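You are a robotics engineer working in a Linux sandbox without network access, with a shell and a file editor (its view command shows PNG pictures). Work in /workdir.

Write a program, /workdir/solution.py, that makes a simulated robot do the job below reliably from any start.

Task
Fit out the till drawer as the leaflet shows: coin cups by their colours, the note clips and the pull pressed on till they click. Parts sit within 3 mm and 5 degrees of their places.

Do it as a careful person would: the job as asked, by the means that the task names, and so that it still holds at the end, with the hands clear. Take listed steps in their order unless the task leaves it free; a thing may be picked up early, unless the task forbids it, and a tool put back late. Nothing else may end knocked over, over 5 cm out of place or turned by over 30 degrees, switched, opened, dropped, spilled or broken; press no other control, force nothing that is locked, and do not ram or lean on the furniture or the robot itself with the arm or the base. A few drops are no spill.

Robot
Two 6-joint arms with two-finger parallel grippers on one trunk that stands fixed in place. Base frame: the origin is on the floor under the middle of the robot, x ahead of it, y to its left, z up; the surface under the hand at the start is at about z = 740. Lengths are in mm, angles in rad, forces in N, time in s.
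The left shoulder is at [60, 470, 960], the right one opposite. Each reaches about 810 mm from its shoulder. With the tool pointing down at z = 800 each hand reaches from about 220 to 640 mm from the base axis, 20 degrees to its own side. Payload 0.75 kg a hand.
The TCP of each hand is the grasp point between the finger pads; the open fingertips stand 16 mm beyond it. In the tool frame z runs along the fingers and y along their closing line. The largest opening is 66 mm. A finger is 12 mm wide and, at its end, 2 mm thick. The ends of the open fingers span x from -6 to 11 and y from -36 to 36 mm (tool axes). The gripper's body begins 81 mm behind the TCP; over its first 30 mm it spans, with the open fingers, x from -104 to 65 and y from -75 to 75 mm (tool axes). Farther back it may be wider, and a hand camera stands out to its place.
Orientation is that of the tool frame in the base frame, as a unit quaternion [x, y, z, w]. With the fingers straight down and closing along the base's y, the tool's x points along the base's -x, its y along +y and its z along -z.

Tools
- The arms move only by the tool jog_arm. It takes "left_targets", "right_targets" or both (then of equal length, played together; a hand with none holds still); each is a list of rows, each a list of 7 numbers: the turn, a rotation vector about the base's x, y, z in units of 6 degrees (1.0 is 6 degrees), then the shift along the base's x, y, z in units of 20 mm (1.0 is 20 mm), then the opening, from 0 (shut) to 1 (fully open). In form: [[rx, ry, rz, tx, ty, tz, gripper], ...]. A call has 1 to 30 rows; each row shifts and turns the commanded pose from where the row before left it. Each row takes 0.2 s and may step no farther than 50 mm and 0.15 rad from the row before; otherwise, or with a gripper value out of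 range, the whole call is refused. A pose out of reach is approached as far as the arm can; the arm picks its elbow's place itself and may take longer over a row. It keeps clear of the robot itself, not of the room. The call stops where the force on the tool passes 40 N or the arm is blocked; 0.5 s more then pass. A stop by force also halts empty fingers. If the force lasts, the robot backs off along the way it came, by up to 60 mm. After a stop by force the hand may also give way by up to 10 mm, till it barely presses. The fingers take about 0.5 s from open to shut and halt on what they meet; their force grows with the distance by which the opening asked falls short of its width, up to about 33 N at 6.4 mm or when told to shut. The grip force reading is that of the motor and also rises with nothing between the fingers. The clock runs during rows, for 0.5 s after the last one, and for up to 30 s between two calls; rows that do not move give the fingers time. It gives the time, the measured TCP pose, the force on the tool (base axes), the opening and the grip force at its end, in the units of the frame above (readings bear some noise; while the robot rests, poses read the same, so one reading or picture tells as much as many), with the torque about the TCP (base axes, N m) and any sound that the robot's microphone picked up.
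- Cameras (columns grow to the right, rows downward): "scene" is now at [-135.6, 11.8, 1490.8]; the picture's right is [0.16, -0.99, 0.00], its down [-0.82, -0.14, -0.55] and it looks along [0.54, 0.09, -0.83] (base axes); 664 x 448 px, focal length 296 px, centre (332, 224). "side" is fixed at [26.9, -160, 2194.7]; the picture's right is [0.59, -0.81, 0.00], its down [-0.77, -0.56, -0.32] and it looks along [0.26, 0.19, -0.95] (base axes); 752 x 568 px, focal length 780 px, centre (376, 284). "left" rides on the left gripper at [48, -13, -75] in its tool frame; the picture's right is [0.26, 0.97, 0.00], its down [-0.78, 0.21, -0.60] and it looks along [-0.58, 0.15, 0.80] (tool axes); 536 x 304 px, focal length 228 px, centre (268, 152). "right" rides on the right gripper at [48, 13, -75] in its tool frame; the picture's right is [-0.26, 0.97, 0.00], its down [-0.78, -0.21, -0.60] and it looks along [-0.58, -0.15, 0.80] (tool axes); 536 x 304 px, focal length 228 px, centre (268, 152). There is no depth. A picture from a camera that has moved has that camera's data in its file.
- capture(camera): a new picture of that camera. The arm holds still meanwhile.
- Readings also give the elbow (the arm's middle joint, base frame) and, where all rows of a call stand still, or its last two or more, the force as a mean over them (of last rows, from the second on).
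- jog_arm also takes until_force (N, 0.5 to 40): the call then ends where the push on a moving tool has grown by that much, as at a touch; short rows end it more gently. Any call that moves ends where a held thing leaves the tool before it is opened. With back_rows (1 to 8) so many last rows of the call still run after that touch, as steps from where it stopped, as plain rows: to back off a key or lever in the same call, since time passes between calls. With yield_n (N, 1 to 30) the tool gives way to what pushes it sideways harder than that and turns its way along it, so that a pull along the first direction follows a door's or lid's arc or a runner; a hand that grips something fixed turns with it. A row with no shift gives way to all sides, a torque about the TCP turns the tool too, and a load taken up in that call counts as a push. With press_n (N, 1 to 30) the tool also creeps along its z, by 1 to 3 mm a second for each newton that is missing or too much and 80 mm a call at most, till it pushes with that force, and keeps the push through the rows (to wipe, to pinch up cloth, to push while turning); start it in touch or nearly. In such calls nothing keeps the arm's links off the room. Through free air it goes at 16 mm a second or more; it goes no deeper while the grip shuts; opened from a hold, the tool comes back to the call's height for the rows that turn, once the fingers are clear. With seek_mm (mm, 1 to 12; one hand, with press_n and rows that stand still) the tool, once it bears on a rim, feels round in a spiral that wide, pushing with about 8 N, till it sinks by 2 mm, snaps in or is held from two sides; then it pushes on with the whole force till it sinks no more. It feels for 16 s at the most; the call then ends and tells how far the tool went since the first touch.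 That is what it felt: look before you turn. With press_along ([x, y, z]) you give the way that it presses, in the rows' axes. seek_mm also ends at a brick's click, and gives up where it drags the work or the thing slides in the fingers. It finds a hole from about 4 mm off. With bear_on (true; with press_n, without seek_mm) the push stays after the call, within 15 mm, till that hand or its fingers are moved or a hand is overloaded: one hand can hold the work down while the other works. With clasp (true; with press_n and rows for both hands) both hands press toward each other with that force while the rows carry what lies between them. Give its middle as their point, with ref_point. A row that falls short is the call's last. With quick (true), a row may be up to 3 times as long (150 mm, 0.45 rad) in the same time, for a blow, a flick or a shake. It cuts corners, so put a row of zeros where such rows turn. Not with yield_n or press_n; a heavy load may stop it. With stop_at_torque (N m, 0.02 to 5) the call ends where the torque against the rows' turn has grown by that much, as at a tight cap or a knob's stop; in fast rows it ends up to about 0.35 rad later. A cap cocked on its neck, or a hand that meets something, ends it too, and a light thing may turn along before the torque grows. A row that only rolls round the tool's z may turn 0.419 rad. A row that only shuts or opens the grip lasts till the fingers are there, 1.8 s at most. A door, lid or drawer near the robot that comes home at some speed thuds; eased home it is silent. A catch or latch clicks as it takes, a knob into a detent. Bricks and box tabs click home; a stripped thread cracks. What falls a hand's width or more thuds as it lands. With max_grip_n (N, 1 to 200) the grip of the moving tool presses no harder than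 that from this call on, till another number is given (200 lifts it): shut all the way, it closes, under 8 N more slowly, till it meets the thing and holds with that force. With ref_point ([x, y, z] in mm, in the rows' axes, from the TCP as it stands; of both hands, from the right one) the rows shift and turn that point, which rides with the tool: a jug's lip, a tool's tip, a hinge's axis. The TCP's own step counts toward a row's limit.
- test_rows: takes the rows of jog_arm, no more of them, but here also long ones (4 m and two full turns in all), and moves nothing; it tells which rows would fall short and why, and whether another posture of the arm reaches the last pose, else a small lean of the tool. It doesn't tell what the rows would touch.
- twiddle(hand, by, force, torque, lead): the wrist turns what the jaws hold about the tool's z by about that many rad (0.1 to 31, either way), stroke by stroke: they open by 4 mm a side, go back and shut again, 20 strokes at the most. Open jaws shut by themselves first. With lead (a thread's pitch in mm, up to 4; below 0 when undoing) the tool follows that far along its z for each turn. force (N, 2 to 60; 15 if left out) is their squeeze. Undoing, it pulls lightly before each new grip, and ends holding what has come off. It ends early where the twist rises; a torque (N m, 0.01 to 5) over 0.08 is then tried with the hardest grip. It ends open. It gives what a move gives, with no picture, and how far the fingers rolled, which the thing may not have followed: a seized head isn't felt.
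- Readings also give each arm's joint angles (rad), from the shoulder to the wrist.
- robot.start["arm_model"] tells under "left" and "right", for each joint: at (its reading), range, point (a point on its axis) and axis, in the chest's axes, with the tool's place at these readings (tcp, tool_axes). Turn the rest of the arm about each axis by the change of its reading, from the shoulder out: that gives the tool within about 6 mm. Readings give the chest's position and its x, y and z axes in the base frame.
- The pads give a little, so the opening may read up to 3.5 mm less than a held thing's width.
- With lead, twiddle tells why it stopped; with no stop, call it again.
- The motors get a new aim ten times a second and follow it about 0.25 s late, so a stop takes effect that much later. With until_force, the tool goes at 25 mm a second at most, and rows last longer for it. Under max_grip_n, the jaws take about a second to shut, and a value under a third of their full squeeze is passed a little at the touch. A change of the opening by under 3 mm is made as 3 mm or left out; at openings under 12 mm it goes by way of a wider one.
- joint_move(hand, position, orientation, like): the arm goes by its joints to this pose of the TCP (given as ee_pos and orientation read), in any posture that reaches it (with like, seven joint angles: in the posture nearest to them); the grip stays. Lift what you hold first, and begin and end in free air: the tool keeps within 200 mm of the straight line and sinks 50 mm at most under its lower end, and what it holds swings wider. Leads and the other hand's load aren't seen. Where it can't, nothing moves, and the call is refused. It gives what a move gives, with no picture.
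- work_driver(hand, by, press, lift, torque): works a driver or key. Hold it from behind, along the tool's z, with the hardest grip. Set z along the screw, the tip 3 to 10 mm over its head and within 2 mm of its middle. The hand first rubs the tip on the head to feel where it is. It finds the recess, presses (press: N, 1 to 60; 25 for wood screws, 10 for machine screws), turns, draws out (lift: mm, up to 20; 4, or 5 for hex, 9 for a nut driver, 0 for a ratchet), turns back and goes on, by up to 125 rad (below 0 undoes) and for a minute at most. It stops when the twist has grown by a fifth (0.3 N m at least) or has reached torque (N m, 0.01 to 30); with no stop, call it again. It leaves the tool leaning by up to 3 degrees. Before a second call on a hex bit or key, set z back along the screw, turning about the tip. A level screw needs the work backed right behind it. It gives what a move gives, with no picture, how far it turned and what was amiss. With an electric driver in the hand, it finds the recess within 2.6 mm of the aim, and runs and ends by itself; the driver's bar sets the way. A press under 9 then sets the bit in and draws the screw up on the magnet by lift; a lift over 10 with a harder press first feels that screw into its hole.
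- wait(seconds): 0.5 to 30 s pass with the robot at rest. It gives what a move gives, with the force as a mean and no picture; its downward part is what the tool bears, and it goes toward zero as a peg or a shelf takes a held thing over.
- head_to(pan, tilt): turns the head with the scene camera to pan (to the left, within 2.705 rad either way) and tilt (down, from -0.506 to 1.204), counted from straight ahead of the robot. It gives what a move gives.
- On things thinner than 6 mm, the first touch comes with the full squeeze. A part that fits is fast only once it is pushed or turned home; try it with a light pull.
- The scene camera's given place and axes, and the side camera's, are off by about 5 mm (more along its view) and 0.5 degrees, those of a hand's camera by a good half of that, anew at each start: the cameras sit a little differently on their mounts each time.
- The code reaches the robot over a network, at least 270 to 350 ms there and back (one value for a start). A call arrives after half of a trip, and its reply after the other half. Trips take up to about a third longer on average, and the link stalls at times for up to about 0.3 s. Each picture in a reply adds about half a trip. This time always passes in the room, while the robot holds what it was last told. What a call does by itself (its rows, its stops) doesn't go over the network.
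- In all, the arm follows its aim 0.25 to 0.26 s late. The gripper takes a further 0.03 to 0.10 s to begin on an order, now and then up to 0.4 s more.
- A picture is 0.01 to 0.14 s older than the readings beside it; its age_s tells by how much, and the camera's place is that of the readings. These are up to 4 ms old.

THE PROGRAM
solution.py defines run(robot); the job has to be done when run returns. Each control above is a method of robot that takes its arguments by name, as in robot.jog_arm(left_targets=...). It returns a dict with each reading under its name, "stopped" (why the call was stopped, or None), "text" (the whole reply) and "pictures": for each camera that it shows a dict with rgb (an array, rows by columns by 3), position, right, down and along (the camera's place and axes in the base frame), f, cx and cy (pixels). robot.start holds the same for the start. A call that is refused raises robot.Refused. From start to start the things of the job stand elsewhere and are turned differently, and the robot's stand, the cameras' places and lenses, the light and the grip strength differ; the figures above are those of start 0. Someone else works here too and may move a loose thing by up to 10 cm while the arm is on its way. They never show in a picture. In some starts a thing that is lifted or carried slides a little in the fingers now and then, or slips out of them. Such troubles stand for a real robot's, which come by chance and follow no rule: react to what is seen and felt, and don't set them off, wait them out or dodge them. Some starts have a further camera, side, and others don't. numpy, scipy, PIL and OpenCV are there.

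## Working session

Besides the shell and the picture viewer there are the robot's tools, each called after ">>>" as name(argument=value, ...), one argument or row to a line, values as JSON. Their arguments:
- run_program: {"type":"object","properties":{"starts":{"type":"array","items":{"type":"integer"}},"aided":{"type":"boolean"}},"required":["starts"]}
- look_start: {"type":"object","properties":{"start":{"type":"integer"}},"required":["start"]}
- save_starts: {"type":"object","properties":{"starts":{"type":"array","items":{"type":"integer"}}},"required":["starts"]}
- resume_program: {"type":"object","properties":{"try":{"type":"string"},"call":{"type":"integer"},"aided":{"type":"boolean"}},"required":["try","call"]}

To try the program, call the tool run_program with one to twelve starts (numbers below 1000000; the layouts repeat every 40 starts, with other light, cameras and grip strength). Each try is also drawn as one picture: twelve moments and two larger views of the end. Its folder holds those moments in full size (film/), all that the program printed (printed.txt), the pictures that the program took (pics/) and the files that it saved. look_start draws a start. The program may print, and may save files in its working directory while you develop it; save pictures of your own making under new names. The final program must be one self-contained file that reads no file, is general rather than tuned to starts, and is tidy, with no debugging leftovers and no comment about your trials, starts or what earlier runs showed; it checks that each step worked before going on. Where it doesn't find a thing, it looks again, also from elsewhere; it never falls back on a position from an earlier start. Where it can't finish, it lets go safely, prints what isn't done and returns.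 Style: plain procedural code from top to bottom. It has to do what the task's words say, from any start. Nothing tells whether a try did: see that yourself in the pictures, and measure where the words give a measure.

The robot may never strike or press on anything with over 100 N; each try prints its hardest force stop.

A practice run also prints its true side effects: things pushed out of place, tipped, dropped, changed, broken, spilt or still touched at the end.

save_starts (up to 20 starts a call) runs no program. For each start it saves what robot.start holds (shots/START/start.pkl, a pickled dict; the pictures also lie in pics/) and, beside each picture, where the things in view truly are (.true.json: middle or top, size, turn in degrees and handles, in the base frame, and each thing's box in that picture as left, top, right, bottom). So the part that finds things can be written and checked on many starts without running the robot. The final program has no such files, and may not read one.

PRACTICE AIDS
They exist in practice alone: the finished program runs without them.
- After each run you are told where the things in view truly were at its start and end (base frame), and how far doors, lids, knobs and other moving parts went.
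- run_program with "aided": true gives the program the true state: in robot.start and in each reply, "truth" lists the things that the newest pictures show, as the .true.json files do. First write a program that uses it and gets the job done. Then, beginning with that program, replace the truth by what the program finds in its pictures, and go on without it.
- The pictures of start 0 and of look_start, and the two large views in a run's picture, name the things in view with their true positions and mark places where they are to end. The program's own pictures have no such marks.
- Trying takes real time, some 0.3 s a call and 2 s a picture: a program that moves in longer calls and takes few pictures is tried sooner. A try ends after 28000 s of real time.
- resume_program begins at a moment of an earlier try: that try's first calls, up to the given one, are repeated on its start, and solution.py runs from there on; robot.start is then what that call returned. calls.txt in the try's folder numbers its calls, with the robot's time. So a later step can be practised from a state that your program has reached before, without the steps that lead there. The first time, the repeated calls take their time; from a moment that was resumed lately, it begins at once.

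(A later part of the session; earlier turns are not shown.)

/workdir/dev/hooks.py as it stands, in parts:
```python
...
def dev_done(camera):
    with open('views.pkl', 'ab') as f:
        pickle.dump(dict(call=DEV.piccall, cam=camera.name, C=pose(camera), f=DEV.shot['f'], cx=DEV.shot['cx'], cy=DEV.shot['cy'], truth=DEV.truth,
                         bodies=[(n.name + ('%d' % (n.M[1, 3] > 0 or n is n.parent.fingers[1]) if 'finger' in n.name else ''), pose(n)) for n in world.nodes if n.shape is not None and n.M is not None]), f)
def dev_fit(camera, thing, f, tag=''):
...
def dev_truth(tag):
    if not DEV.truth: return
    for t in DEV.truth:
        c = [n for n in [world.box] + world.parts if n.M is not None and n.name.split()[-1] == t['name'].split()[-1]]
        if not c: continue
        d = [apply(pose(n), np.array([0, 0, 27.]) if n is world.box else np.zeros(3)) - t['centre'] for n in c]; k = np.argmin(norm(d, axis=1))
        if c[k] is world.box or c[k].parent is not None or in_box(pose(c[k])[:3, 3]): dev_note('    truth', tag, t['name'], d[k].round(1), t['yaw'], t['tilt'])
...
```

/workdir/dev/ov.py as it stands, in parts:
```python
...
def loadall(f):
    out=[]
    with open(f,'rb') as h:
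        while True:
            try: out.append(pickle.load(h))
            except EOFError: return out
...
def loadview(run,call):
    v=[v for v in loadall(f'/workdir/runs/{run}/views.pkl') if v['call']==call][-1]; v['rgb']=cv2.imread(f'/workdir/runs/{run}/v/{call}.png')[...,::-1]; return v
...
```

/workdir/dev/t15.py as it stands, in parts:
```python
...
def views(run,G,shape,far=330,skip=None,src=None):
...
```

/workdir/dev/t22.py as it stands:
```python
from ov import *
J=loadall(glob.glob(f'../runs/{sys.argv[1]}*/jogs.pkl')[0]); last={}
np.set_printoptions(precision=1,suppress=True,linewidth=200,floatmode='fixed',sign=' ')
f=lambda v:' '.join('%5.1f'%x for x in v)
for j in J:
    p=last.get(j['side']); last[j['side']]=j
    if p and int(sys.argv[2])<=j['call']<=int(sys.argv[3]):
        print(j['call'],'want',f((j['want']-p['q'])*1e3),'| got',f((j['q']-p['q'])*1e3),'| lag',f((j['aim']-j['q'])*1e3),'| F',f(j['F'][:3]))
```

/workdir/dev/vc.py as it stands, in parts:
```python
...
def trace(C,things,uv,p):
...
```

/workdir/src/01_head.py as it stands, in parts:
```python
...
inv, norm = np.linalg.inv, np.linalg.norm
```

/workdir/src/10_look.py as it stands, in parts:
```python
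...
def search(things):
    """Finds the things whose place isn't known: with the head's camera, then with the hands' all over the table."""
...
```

```bash
cd /workdir/dev && python3 st.py 023 6 7 8 9 10 11 12 13 14 15 16 17 18 | cut -c1-330
```

```text
80 6 @332 L49 a2 -0/0 R(-0/1)
80 7 @357 L49 a2 -1/-0 R(-1/0)
80 8 @382 [392]!the red cup is not where! L49 a4 -0/0 R(-1/1)
80 9 @423 L49 a2 6/6 R(-1/1)
80 10 @448 L49 a2 -0/-0 R(-0/0)
80 11 @473 L49 a2 -1/0 R(-1/2)
80 12 @503 L49 a7 -0/-0 R(0/0)
80 13 @539 L49 a3 -1/0 R(-1/2) R(-0/0)
80 14 @582 L20 a2 -1/0 *snap -2/-0 R(-1/-0)
80 15 @609 L16.4 R20=20.6 L16.4 a3 -0/1 *snap -3/0 R(-1/-1)
80 16 @665 L2.7 R20 L16.4 a2 1/2 *snap -1/1 R(-0/1)
80 17 @722 [731]!the fingers met something on the! [778]!no way to take a note!
80 18 @778 L10 [789]!a part slipped out of the! L10 L10 R10 a3 8/9 47/51 R(-2/-1) *snap R(0/0)
82 6 @527 L49 a2 -0/1 R(-0/2)
82 7 @554 L49 a2 -0/-0 R(-1/1)
82 8 @580 L49 a2 0/1 R(-3/3) R(0/1)
82 9 @620 L49 a2 25/25 1/1 R(-0/1)
82 10 @647 L49 a5 1/1 R(-0/1)
82 11 @686 L49 a3 0/0 R(-0/1)
82 12 @714 L49 a2 -0/0 R(-0/1)
82 13 @739 L49 a2 -1/0 R(-1/0)
82 14 @764 L2.7 R16.4 a1 -0/0 *snap -2/-1 R(-1/0)
82 15 @802 L16.4 R16.4 a2 -2/0 *snap -5/-1 R(-1/-0)
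82 16 @847 L16.4 R16.4 a3 7/8 *snap -2/-1 -5/-1 R(-1/-0)
82 17 @894 L16.4 L2.7 R16.4 a5 -1/-0 *snap -2/-1 R(-1/1)
82 18 @955 L10 a1 4/5 34/37 R(-3/-1) *snap R(-0/-0)
90 6 @325 L49 a4 -0/1 R(-2/3) R(-1/3) R(0/2)
90 7 @390 L49 a2 36/37 16/17 R(1/2) R(0/1)
90 8 @432 L49 a1 -0/0 R(-0/2)
90 9 @461 R49 a3 28/29 0/1 R(-0/0)
90 10 @491 L49 R49 a5 -0/0 R(-1/1)
90 11 @538 L49 R49 a2 1/2 R(-1/1)
90 12 @580 R49 R49 a3 0/0 R(-1/1)
90 13 @626 L49 R49 a1 -0/0 R(-1/2)
90 14 @665 L16.4 a4 -0/0 *snap -2/-1 R(0/1)
90 15 @697 L16.4 a4 0/1 *snap -1/1 R(-0/0)
90 16 @729 L2.7 R20 a1 -0/12 -3/3 *snap -4/-1 R(0/1)
90 17 @768 [777]!the fingers met something on the! L16.4 R20 R20 a4 8/8 5/19 a4 8/13 2/6 a4 1/3 -1/2 R(-0/1) *snap R(0/1)
90 18 @894 R10 a2 -3/-1 35/37 [943]!no way to take a pull!
95 6 @482 L49 a3 -0/0 R(-2/4) R(1/2)
95 7 @537 L49 a4 -0/0 R(-0/1)
95 8 @566 L49 a5 20/26 16/27 a3 -0/-0 R(1/1)
95 9 @616 L49 a4 -0/1 R(0/2)
95 10 @646 L49 a4 -0/0 R(-0/1)
95 11 @675 L49 a3 0/1 R(-1/2) R(0/1)
95 12 @717 L49 a3 -1/0 R(-0/0)
95 13 @744 L49 a1 -0/1 R(-1/0)
95 14 @767 L16.4 a2 2/2 *snap -0/1 R(-0/1)
95 15 @801 L16.4 a1 1/2 *snap -1/2 R(0/1)
95 16 @828 [834]!the note clip is not where! L16.4 L16.4 a3 *snap 0/0 -0/1 R(0/0)
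95 17 @885 [895]!the note clip is not where! L16.4 L16.4 a5 *snap 0/1 0/2 R(1/1)
95 18 @957 L10 a3 3/6 32/39 [1011]!no way to take a pull!
```

```bash
cd /workdir/dev && grep -A28 -m1 CRASH ../runs/023_start83/trace.txt | grep "File" | cut -c1-80; awk '$1>=203 && $1<=208' ../runs/023_start80/trace.txt | grep -v "way round\|truth" | cut -c1-130; awk '$1>=286 && $1<=290' ../runs/023_start80/trace.txt | grep -v "way round\|truth" | cut -c1-130 | uniq | head -14;  awk '$1>=722 && $1<=778' ../runs/023_start80/trace.txt | grep -v "way round\|truth\|fit . box\|fit . ra" | cut -c1-130 | uniq | head -34; ls ../runs/023_start80/v | sort -n | awk -F. '$1>=722 && $1<=778' | tr '\n' ' '
```

```text
  File "solution.py", line 2214, in run
  File "solution.py", line 2214, in <genexpr>
  File "solution.py", line 2055, in try_to
  File "solution.py", line 2053, in <lambda>
  File "solution.py", line 2082, in advance
  File "solution.py", line 1233, in search
  File "solution.py", line 1127, in look
  File "solution.py", line 2160, in dev_done
  File "solution.py", line 335, in pose
  File "solution.py", line 335, in pose
204 364 closed right short divider 6.0 5.1
205 366 direct [inf]
205 366 change 6.99 inf
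206 368   reply jog_arm stopped in row 4 (right hand): the held thing left the tool; the commanded pose is now the measured one {'
206 368 TROUBLE a part slipped out of the fingers
206 368 pick cost 8.12 ['short divider', 'right'] [np.int64(137), 13]
286 502     fit r box  n266 s0.65 w0.61 u3 d1.1 
286 502     fit r short divider  n73 s0.45 w0.44 u1 d0.4 
286 502     fit r short divider again n73 s0.52 w0.52 u4 d1.0 
286 502     fit r short divider again n38 s0.83 w0.73 u1 d4.1 
286 502 RESULT short divider True False [ 0.13 -0.06 -0.15] [ 0.84 -0.01  0.24]
286 502 STEP 4 short divider cpu 23 real 408
290 514     fit s box  n266 s0.73 w0.67 u0 d0.3 
290 514   finds scene {'short divider': [0.61, 0.48, 0.41, 0.38]}
290 514     fit s short divider  n45 s0.61 w0.48 u0 d0.1 
290 514     fit s short divider again n43 s0.65 w0.55 u0 d0.7 
290 514     fit s short divider again n45 s0.62 w0.50 u0 d0.5 
290 514   detect short divider 0.61 [ 466. -395.  743.] True
290 514 pick cost inf ['short divider', 'left'] [np.int64(0), 13]
290 514 TROUBLE no way to take a short divider and get it to its place
722 1277     fit l note clip  n58 s0.76 w0.73 u3 d1.3 
722 1277 RESULT note clip True True [ 0.07 -0.17 -0.01] [ 0.75 -0.01  0.54]
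722 1277 STEP 17 note clip cpu 44 real 1212
722 1277 pick cost 16.01 ['note clip', 'left'] [np.int64(82), 13]
726 1288     fit l note clip  n94 s0.66 w0.56 u0 d1.1 
728 1290     fit l note clip  n96 s0.62 w0.60 u1 d0.8 
731 1296 TROUBLE the fingers met something on the way to the note clip
733 1299 pick cost 16.18 ['note clip', 'left'] [np.int64(82), 13]
735 1300     fit l note clip  n102 s0.68 w0.57 u5 d3.4 
737 1303     fit l note clip  n105 s0.62 w0.57 u1 d0.5 
740 1308 TROUBLE the fingers met something on the way to the note clip
742 1311 pick cost 16.08 ['note clip', 'left'] [np.int64(82), 13]
744 1313     fit l note clip  n100 s0.33 w0.20 u0 d1.0 BAD
744 1313     fit l note clip again n99 s0.68 w0.60 u2 d3.8 
746 1315     fit l note clip  n101 s0.59 w0.52 u0 d0.2 
746 1315     fit l note clip again n101 s0.60 w0.52 u0 d0.3 
746 1315     fit l note clip again n101 s0.60 w0.53 u0 d0.3 
749 1321 TROUBLE the fingers met something on the way to the note clip
751 1324 pick cost 16.03 ['note clip', 'left'] [np.int64(82), 13]
753 1325     fit l note clip  n99 s0.68 w0.57 u4 d3.1 
755 1327     fit l note clip  n96 s0.57 w0.52 u0 d0.2 
755 1327     fit l note clip again n95 s0.58 w0.54 u0 d0.3 
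755 1327     fit l note clip again n95 s0.58 w0.53 u0 d0.4 
758 1333 TROUBLE the fingers met something on the way to the note clip
760 1336 pick cost 16.01 ['note clip', 'left'] [np.int64(82), 13]
762 1337     fit l note clip  n99 s0.67 w0.59 u5 d3.3 
764 1339     fit l note clip  n103 s0.58 w0.49 u1 d0.4 
764 1339     fit l note clip again n103 s0.59 w0.51 u1 d0.5 
764 1339     fit l note clip again n104 s0.61 w0.58 u0 d0.7 
767 1345 TROUBLE the fingers met something on the way to the note clip
769 1348 pick cost 19.16 ['note clip', 'left'] [np.int64(82), 13]
771 1349     fit l note clip  n98 s0.69 w0.61 u2 d2.0 
773 1352     fit l note clip  n101 s0.53 w0.48 u1 d0.6 
773 1352     fit l note clip again n103 s0.53 w0.47 u1 d0.6 
722.png 726.png 728.png 735.png 737.png 744.png 746.png 753.png 755.png 762.png 764.png 771.png 773.png 
```

```bash
cd /workdir/dev && sed -i 's/if n.shape is not None and n.M is not None\]), f)/if n.shape is not None and known(n)]), f)/; s/world.parts if n.M is not None and n.name.split/world.parts if known(n) and n.name.split/' hooks.py && awk '$1>=776 && $1<=800' ../runs/023_start80/trace.txt | grep -v "way round\|truth\|fit " | cut -c1-150 | uniq | head -8; python3 t22.py 023_start80 729 731; python3 ov.py 023_start80 2 .6 726 728 735 290:400:150
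```

```text
776 1357 TROUBLE the fingers met something on the way to the note clip
778 1360 pick cost inf ['note clip', 'left'] [np.int64(0), 13]
778 1360 TROUBLE no way to take a note clip and get it to its place
778 1360 pick cost inf ['note clip', 'left'] [np.int64(0), 13]
778 1360 TROUBLE no way to take a note clip and get it to its place
778 1360 pick cost inf ['note clip', 'left'] [np.int64(0), 13]
778 1360 TROUBLE no way to take a note clip and get it to its place
778 1360 pick cost inf ['note clip', 'left'] [np.int64(0), 13]
729 want   1.9  46.6 -16.7 -58.6 -20.1  61.4 | got   0.2  43.6 -18.0 -57.0 -22.9  56.0 | lag   5.6  -6.7 -16.9   4.2  -1.6  -2.6 | F  -3.3   2.0   3.2
730 want   2.0  22.9  -6.1 -28.0  -6.5  33.2 | got   3.9  17.4 -12.7 -28.0  -5.6  33.0 | lag   3.6  -1.2 -10.3   4.2  -2.5  -2.4 | F  -7.5   3.2   6.5
731 want  -0.0 -140.5  22.8 197.1  86.0 -212.8 | got  -0.3 -119.9  29.5 212.8  94.1 -225.0 | lag   3.9 -42.8 -13.2  -6.4  -5.6   2.8 | F  -0.2  -0.6  -4.0
```

View /workdir/v/m.png

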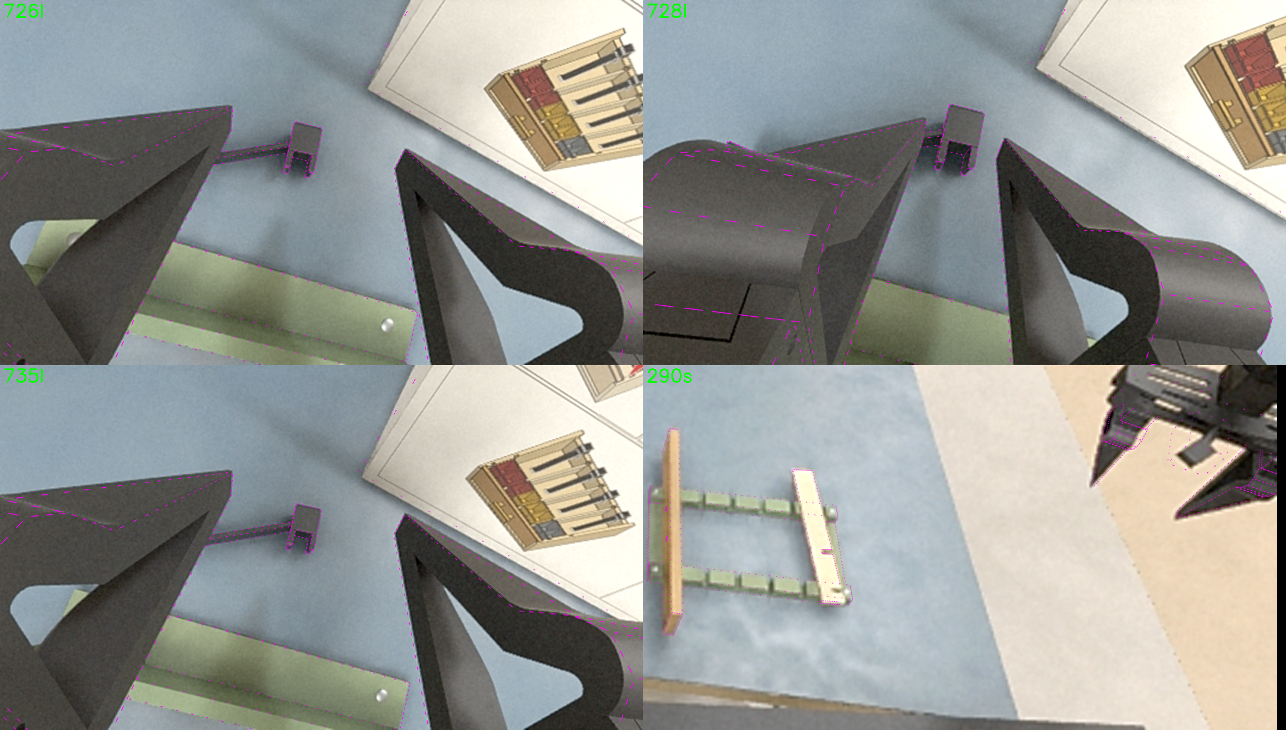

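```bash
cd /workdir && cp -r src /tmp/src_023 && sed -n 1,50p src/02_geom.py && sed -n '/^def solid/,/^def /p' src/03_solid.py && sed -n 1,59p src/06_edges.py | grep -n -A12 "^def sample\|^def stage\|^def project"
```

```text
# ---------------------------------------------------------------- frames and arm kinematics

LINKS = [((0, 0, 0), Z), ((0, 0, 0), Y), ((59.55, 0, 300), Y), ((0, 0, 300), Z), ((0, 0, 0), Y), ((0, 0, 0), Z)]
WRIST_TO_TCP = 199.7
HOVER = 70.
JOINT_LOW = np.array([-3.0, -1.75, 0.45, -2.6, 0.25, -2.98])
JOINT_HIGH = np.array([3.0, 1.2, 3.0, 2.6, 2.12, 2.98])


def shift(x=0., y=0., z=0.):
    M = np.eye(4)
    M[:3, 3] = x, y, z
    return M


def spin(axis, angle):
    """The turn about a coordinate axis; an array of angles gives a stack of frames."""
    M = np.zeros(np.shape(angle) + (4, 4)) + np.eye(4)
    i, j = (axis + 1) % 3, (axis + 2) % 3
    M[..., i, i] = M[..., j, j] = np.cos(angle)
    M[..., j, i] = np.sin(angle)
    M[..., i, j] = -np.sin(angle)
    return M


def frame_of(twist):
    M = shift(*twist[:3])
    M[:3, :3] = Rotation.from_rotvec(twist[3:]).as_matrix()
    return M


def twist_of(M):
    return np.r_[M[:3, 3], Rotation.from_matrix(M[:3, :3]).as_rotvec()]


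def gap(A, B):
    """The shift and the turn that lead from frame A to frame B, in the base's axes."""
    return np.r_[B[:3, 3] - A[:3, 3], Rotation.from_matrix(B[:3, :3] @ A[:3, :3].T).as_rotvec()]


def adjoint(M):
    R = M[:3, :3]
    return np.block([[R, np.cross(M[:3, 3], R.T).T], [np.zeros((3, 3)), R]])


def apply(M, points):
    return points @ np.swapaxes(M[..., :3, :3], -1, -2) + (M[..., None, :3, 3] if M.ndim > 2 else M[:3, 3])


def unit(v):
def solid(pieces, colour, step=2.5, holes=()):
    """A shape: its pieces, points on its real edges, and the shade of its faces. Holes are drawn as dark patches."""
    colours = [colour] * len(pieces) + ['hole'] * len(holes)
    pieces = [*pieces, *holes]
    corners = np.array([np.resize(c, (MOST_CORNERS, 3)) for c in pieces])
    planes = np.array([np.resize(faces(c), (MOST_FACES, 4)) for c in pieces])
    rows = edge_samples(pieces, step)
    a, b = (np.array([pieces[row[0]][row[n]] for row in rows]) for n in (1, 2))
    points, tangents = a + (b - a) * np.array([row[3:] for row in rows]), unit(b - a)
    u = unit(np.cross(tangents, [.3, .5, .81]))
    ring = np.array([np.cos(t) * u + np.sin(t) * np.cross(tangents, u) for t in np.arange(.7, 360, 10) * DEG])
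    inside = np.array([distance(planes, points + .05 * way) < 0 for way in ring])
    real = (np.abs(inside.sum(0) - 18) > 1) & (inside.sum(0) < 35)
    light = [np.resize([openness(planes, c, face) for face in faces(c)], MOST_FACES) for c in pieces]
    middles = np.array([pieces[row[0]].mean(0) for row in rows])
    inner = points + rng.uniform(.15, .8, (len(rows), 1)) * (middles - points)
    low, high = corners.min((0, 1)), corners.max((0, 1))
    return Record(corners=corners, planes=planes, points=points[real], tangents=tangents[real], colour=colour,
                  outward=-unit((ring * inside[..., None]).sum(0))[real], inner=inner[real], low=low, high=high,
                  middle=(low + high) / 2, radius=norm(high - low) / 2, skin=skin(pieces, 2.4 * step),
                  tint=(.35 + .65 * np.array(light))[..., None] * np.array([COLOURS[c] for c in colours])[:, None])
13:def project(pic, points):
14-    return points[..., :2] / np.maximum(points[..., 2:], 1) * pic.f + pic.centre
15-
16-
17-def rays_through(pic, pixels):
18-    return np.c_[(pixels - pic.centre) / pic.f, np.ones(len(pixels))]
19-
20-
21:def sample(image, pixels):
22-    where = pixels.reshape(len(pixels), -1, 2).astype('f4')
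23-    values = cv2.remap(image, where, None, cv2.INTER_LINEAR, borderMode=cv2.BORDER_REPLICATE)
24-    return values.reshape(pixels.shape[:-1] + image.shape[2:])
25-
26-
27:def stage(pic, bodies, up):
28-    """The pieces of the bodies, each (shape, frame in the camera), made ready for tracing rays."""
29-    normals = np.vstack([shape.planes[..., :3] @ M[:3, :3].T for shape, M in bodies])
30-    offsets = np.vstack([shape.planes[..., 3] - shape.planes[..., :3] @ (M[:3, 3] @ M[:3, :3]) for shape, M in bodies])
31-    corners = np.vstack([apply(M, shape.corners) for shape, M in bodies])
32-    pixels, ahead = project(pic, corners), corners[..., Z].max(1) > 1
33-    tint = np.vstack([shape.tint for shape, _ in bodies]) * (.72 + .28 * normals @ up)[..., None]
34-    return Record(planes=np.dstack([normals, offsets])[ahead], tint=tint[ahead], pixels=pixels[ahead],
35-                  low=pixels[ahead].min(1), high=pixels[ahead].max(1))
36-
37-
38-def trace(pic, scene, pixels):
39-    """The depth and the tone that the model shows at the pixels."""
```

```bash
cd /workdir/dev && for s in 80 82 83 84 85 90 95; do echo -n "$s: "; grep -h "truth before \(long\|oak\)" ../runs/023_start$s/trace.txt | awk '{k=$1; t=$NF; if(t>45) t=90-t; if(!(k in m)||t>m[k]) m[k]=t; if(!(k in o)){o[k]=++n; ks[n]=k}} END{for(i=1;i<=n;i++) printf "%s ", m[ks[i]]; print ""}'; done; python3 - <<'E'
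from ov import *
v=loadview('023_start84',143)
print([t for t in v['truth'] if 'long' in t['name']][0])
E
awk '$1>=121 && $1<=140' ../runs/023_start84/trace.txt | grep "long\|doubt" | grep -v "way round" | cut -c1-90
```

```text
80: 1 0 0 0 0 0 0 0 0 0 0 0 0 0 0 0 0 
82: 0 0 0 0 0 0 1 1 1 1 1 0 0 1 1 0 0 0 0 0 0 0 0 0 0 0 0 0 0 0 0 
83: 1 1 1 
84: 2 6 5 4 4 3 1 1 
85: 0 1 1 
90: 0 1 0 0 0 0 0 0 0 0 0 0 0 0 0 0 0 0 0 0 0 0 0 
95: 1 0 0 0 0 0 0 0 0 0 0 0 0 0 0 0 0 0 0 0 0 0 0 
{'name': 'long divider', 'centre': [513.0, -280.0, 757.0], 'size': [290.0, 6.0, 26.0], 'yaw': -2.0, 'tilt': 0, 'foot_top_z': [744.0, 770.0]}
121 240 closed right long divider 6.0 5.1
124 246     fit r long divider  n43 s0.66 w0.56 u2 d1.4 
126 249     fit r long divider  n42 s0.66 w0.56 u0 d0.2 
126 249 doubt 1.0
128 253     fit l long divider  n141 s0.76 w0.65 u3 d1.2 
128 253 doubt 0.64
130 256     fit r long divider  n42 s0.66 w0.56 u0 d0.2 
131 256     fit l long divider  n142 s0.75 w0.70 u1 d0.3 
133 260     fit r long divider  n42 s0.66 w0.56 u0 d0.1 
134 260     fit l long divider  n143 s0.74 w0.65 u1 d0.3 
140 271     truth before long divider [ 1.8  4.  -0. ] 91.0 2
```

```bash
cd /workdir/dev && cat > t42.py <<'E'
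"""pitch of held long boards: estimate / truth, at the last picture before each insertion and after the probe"""
from ov import *
import re
for d in sorted(glob.glob('/workdir/runs/'+sys.argv[1]+'*')):
    V={v['call']:v for v in loadall(d+'/views.pkl')}; out=[]
    calls=sorted({(int(l.split()[0]),l.split()[3][0]) for l in open(d+'/trace.txt') if re.search('truth (before|pressed) (long|oak)',l)})
    for c,tag in calls:
        v=V.get(c)
        if not v: continue
        for n,M in v['bodies']:
            if n in('long divider','front') and M[2,3]>785:
                t=min([t for t in v['truth'] if t['name'].endswith(n)],key=lambda t:norm(M[:3,3]-t['centre']),default=None)
                if t and norm(M[:3,3]-t['centre'])<20: out.append('%s%.0f/%.0f'%(' %d:'%c if tag=='b' else '>',abs(M[2,0])*290,np.ptp(t['foot_top_z'])-(46 if n=='front' else 26)))
    print(d[-2:],''.join(out))
E
python3 t42.py 023; python3 ov.py 023_start84 2 .6 140 134:220:20
```

```text
80  146:0/3>1/3 183:1/1>1/3 314:0/1>0/0
82  111:0/1>1/1 154:0/0>7/6 169:1/1>0/0 310:0/3>3/0 327:1/0>9/8 344:1/1>8/7 361:0/1>9/9 376:1/2>9/7 391:0/1>1/0 414:1/1>1/0 437:0/2>6/5 460:1/1>1/0 477:2/1>8/8 498:1/0>2/1 515:0/0>1/0
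83  113:0/5>10/8 132:1/3>6/7 168:0/2>7/7
84  140:1/11>1/16 229:1/13>20/27 254:0/8>21/23 275:1/3>20/20 296:1/1>8/8 315:0/0>2/0>1/0 408:1/4>5/5 429:1/3>6/11>23/30
85  142:0/0>1/1 186:1/4>0/1 203:1/1>8/9
90  88:1/0>8/8 113:0/1>1/2 151:1/1>12/12 172:1/0>0/0 313:0/0>1/0
95  142:2/2>2/0 188:0/1>1/1 463:1/0>1/0
96 
```

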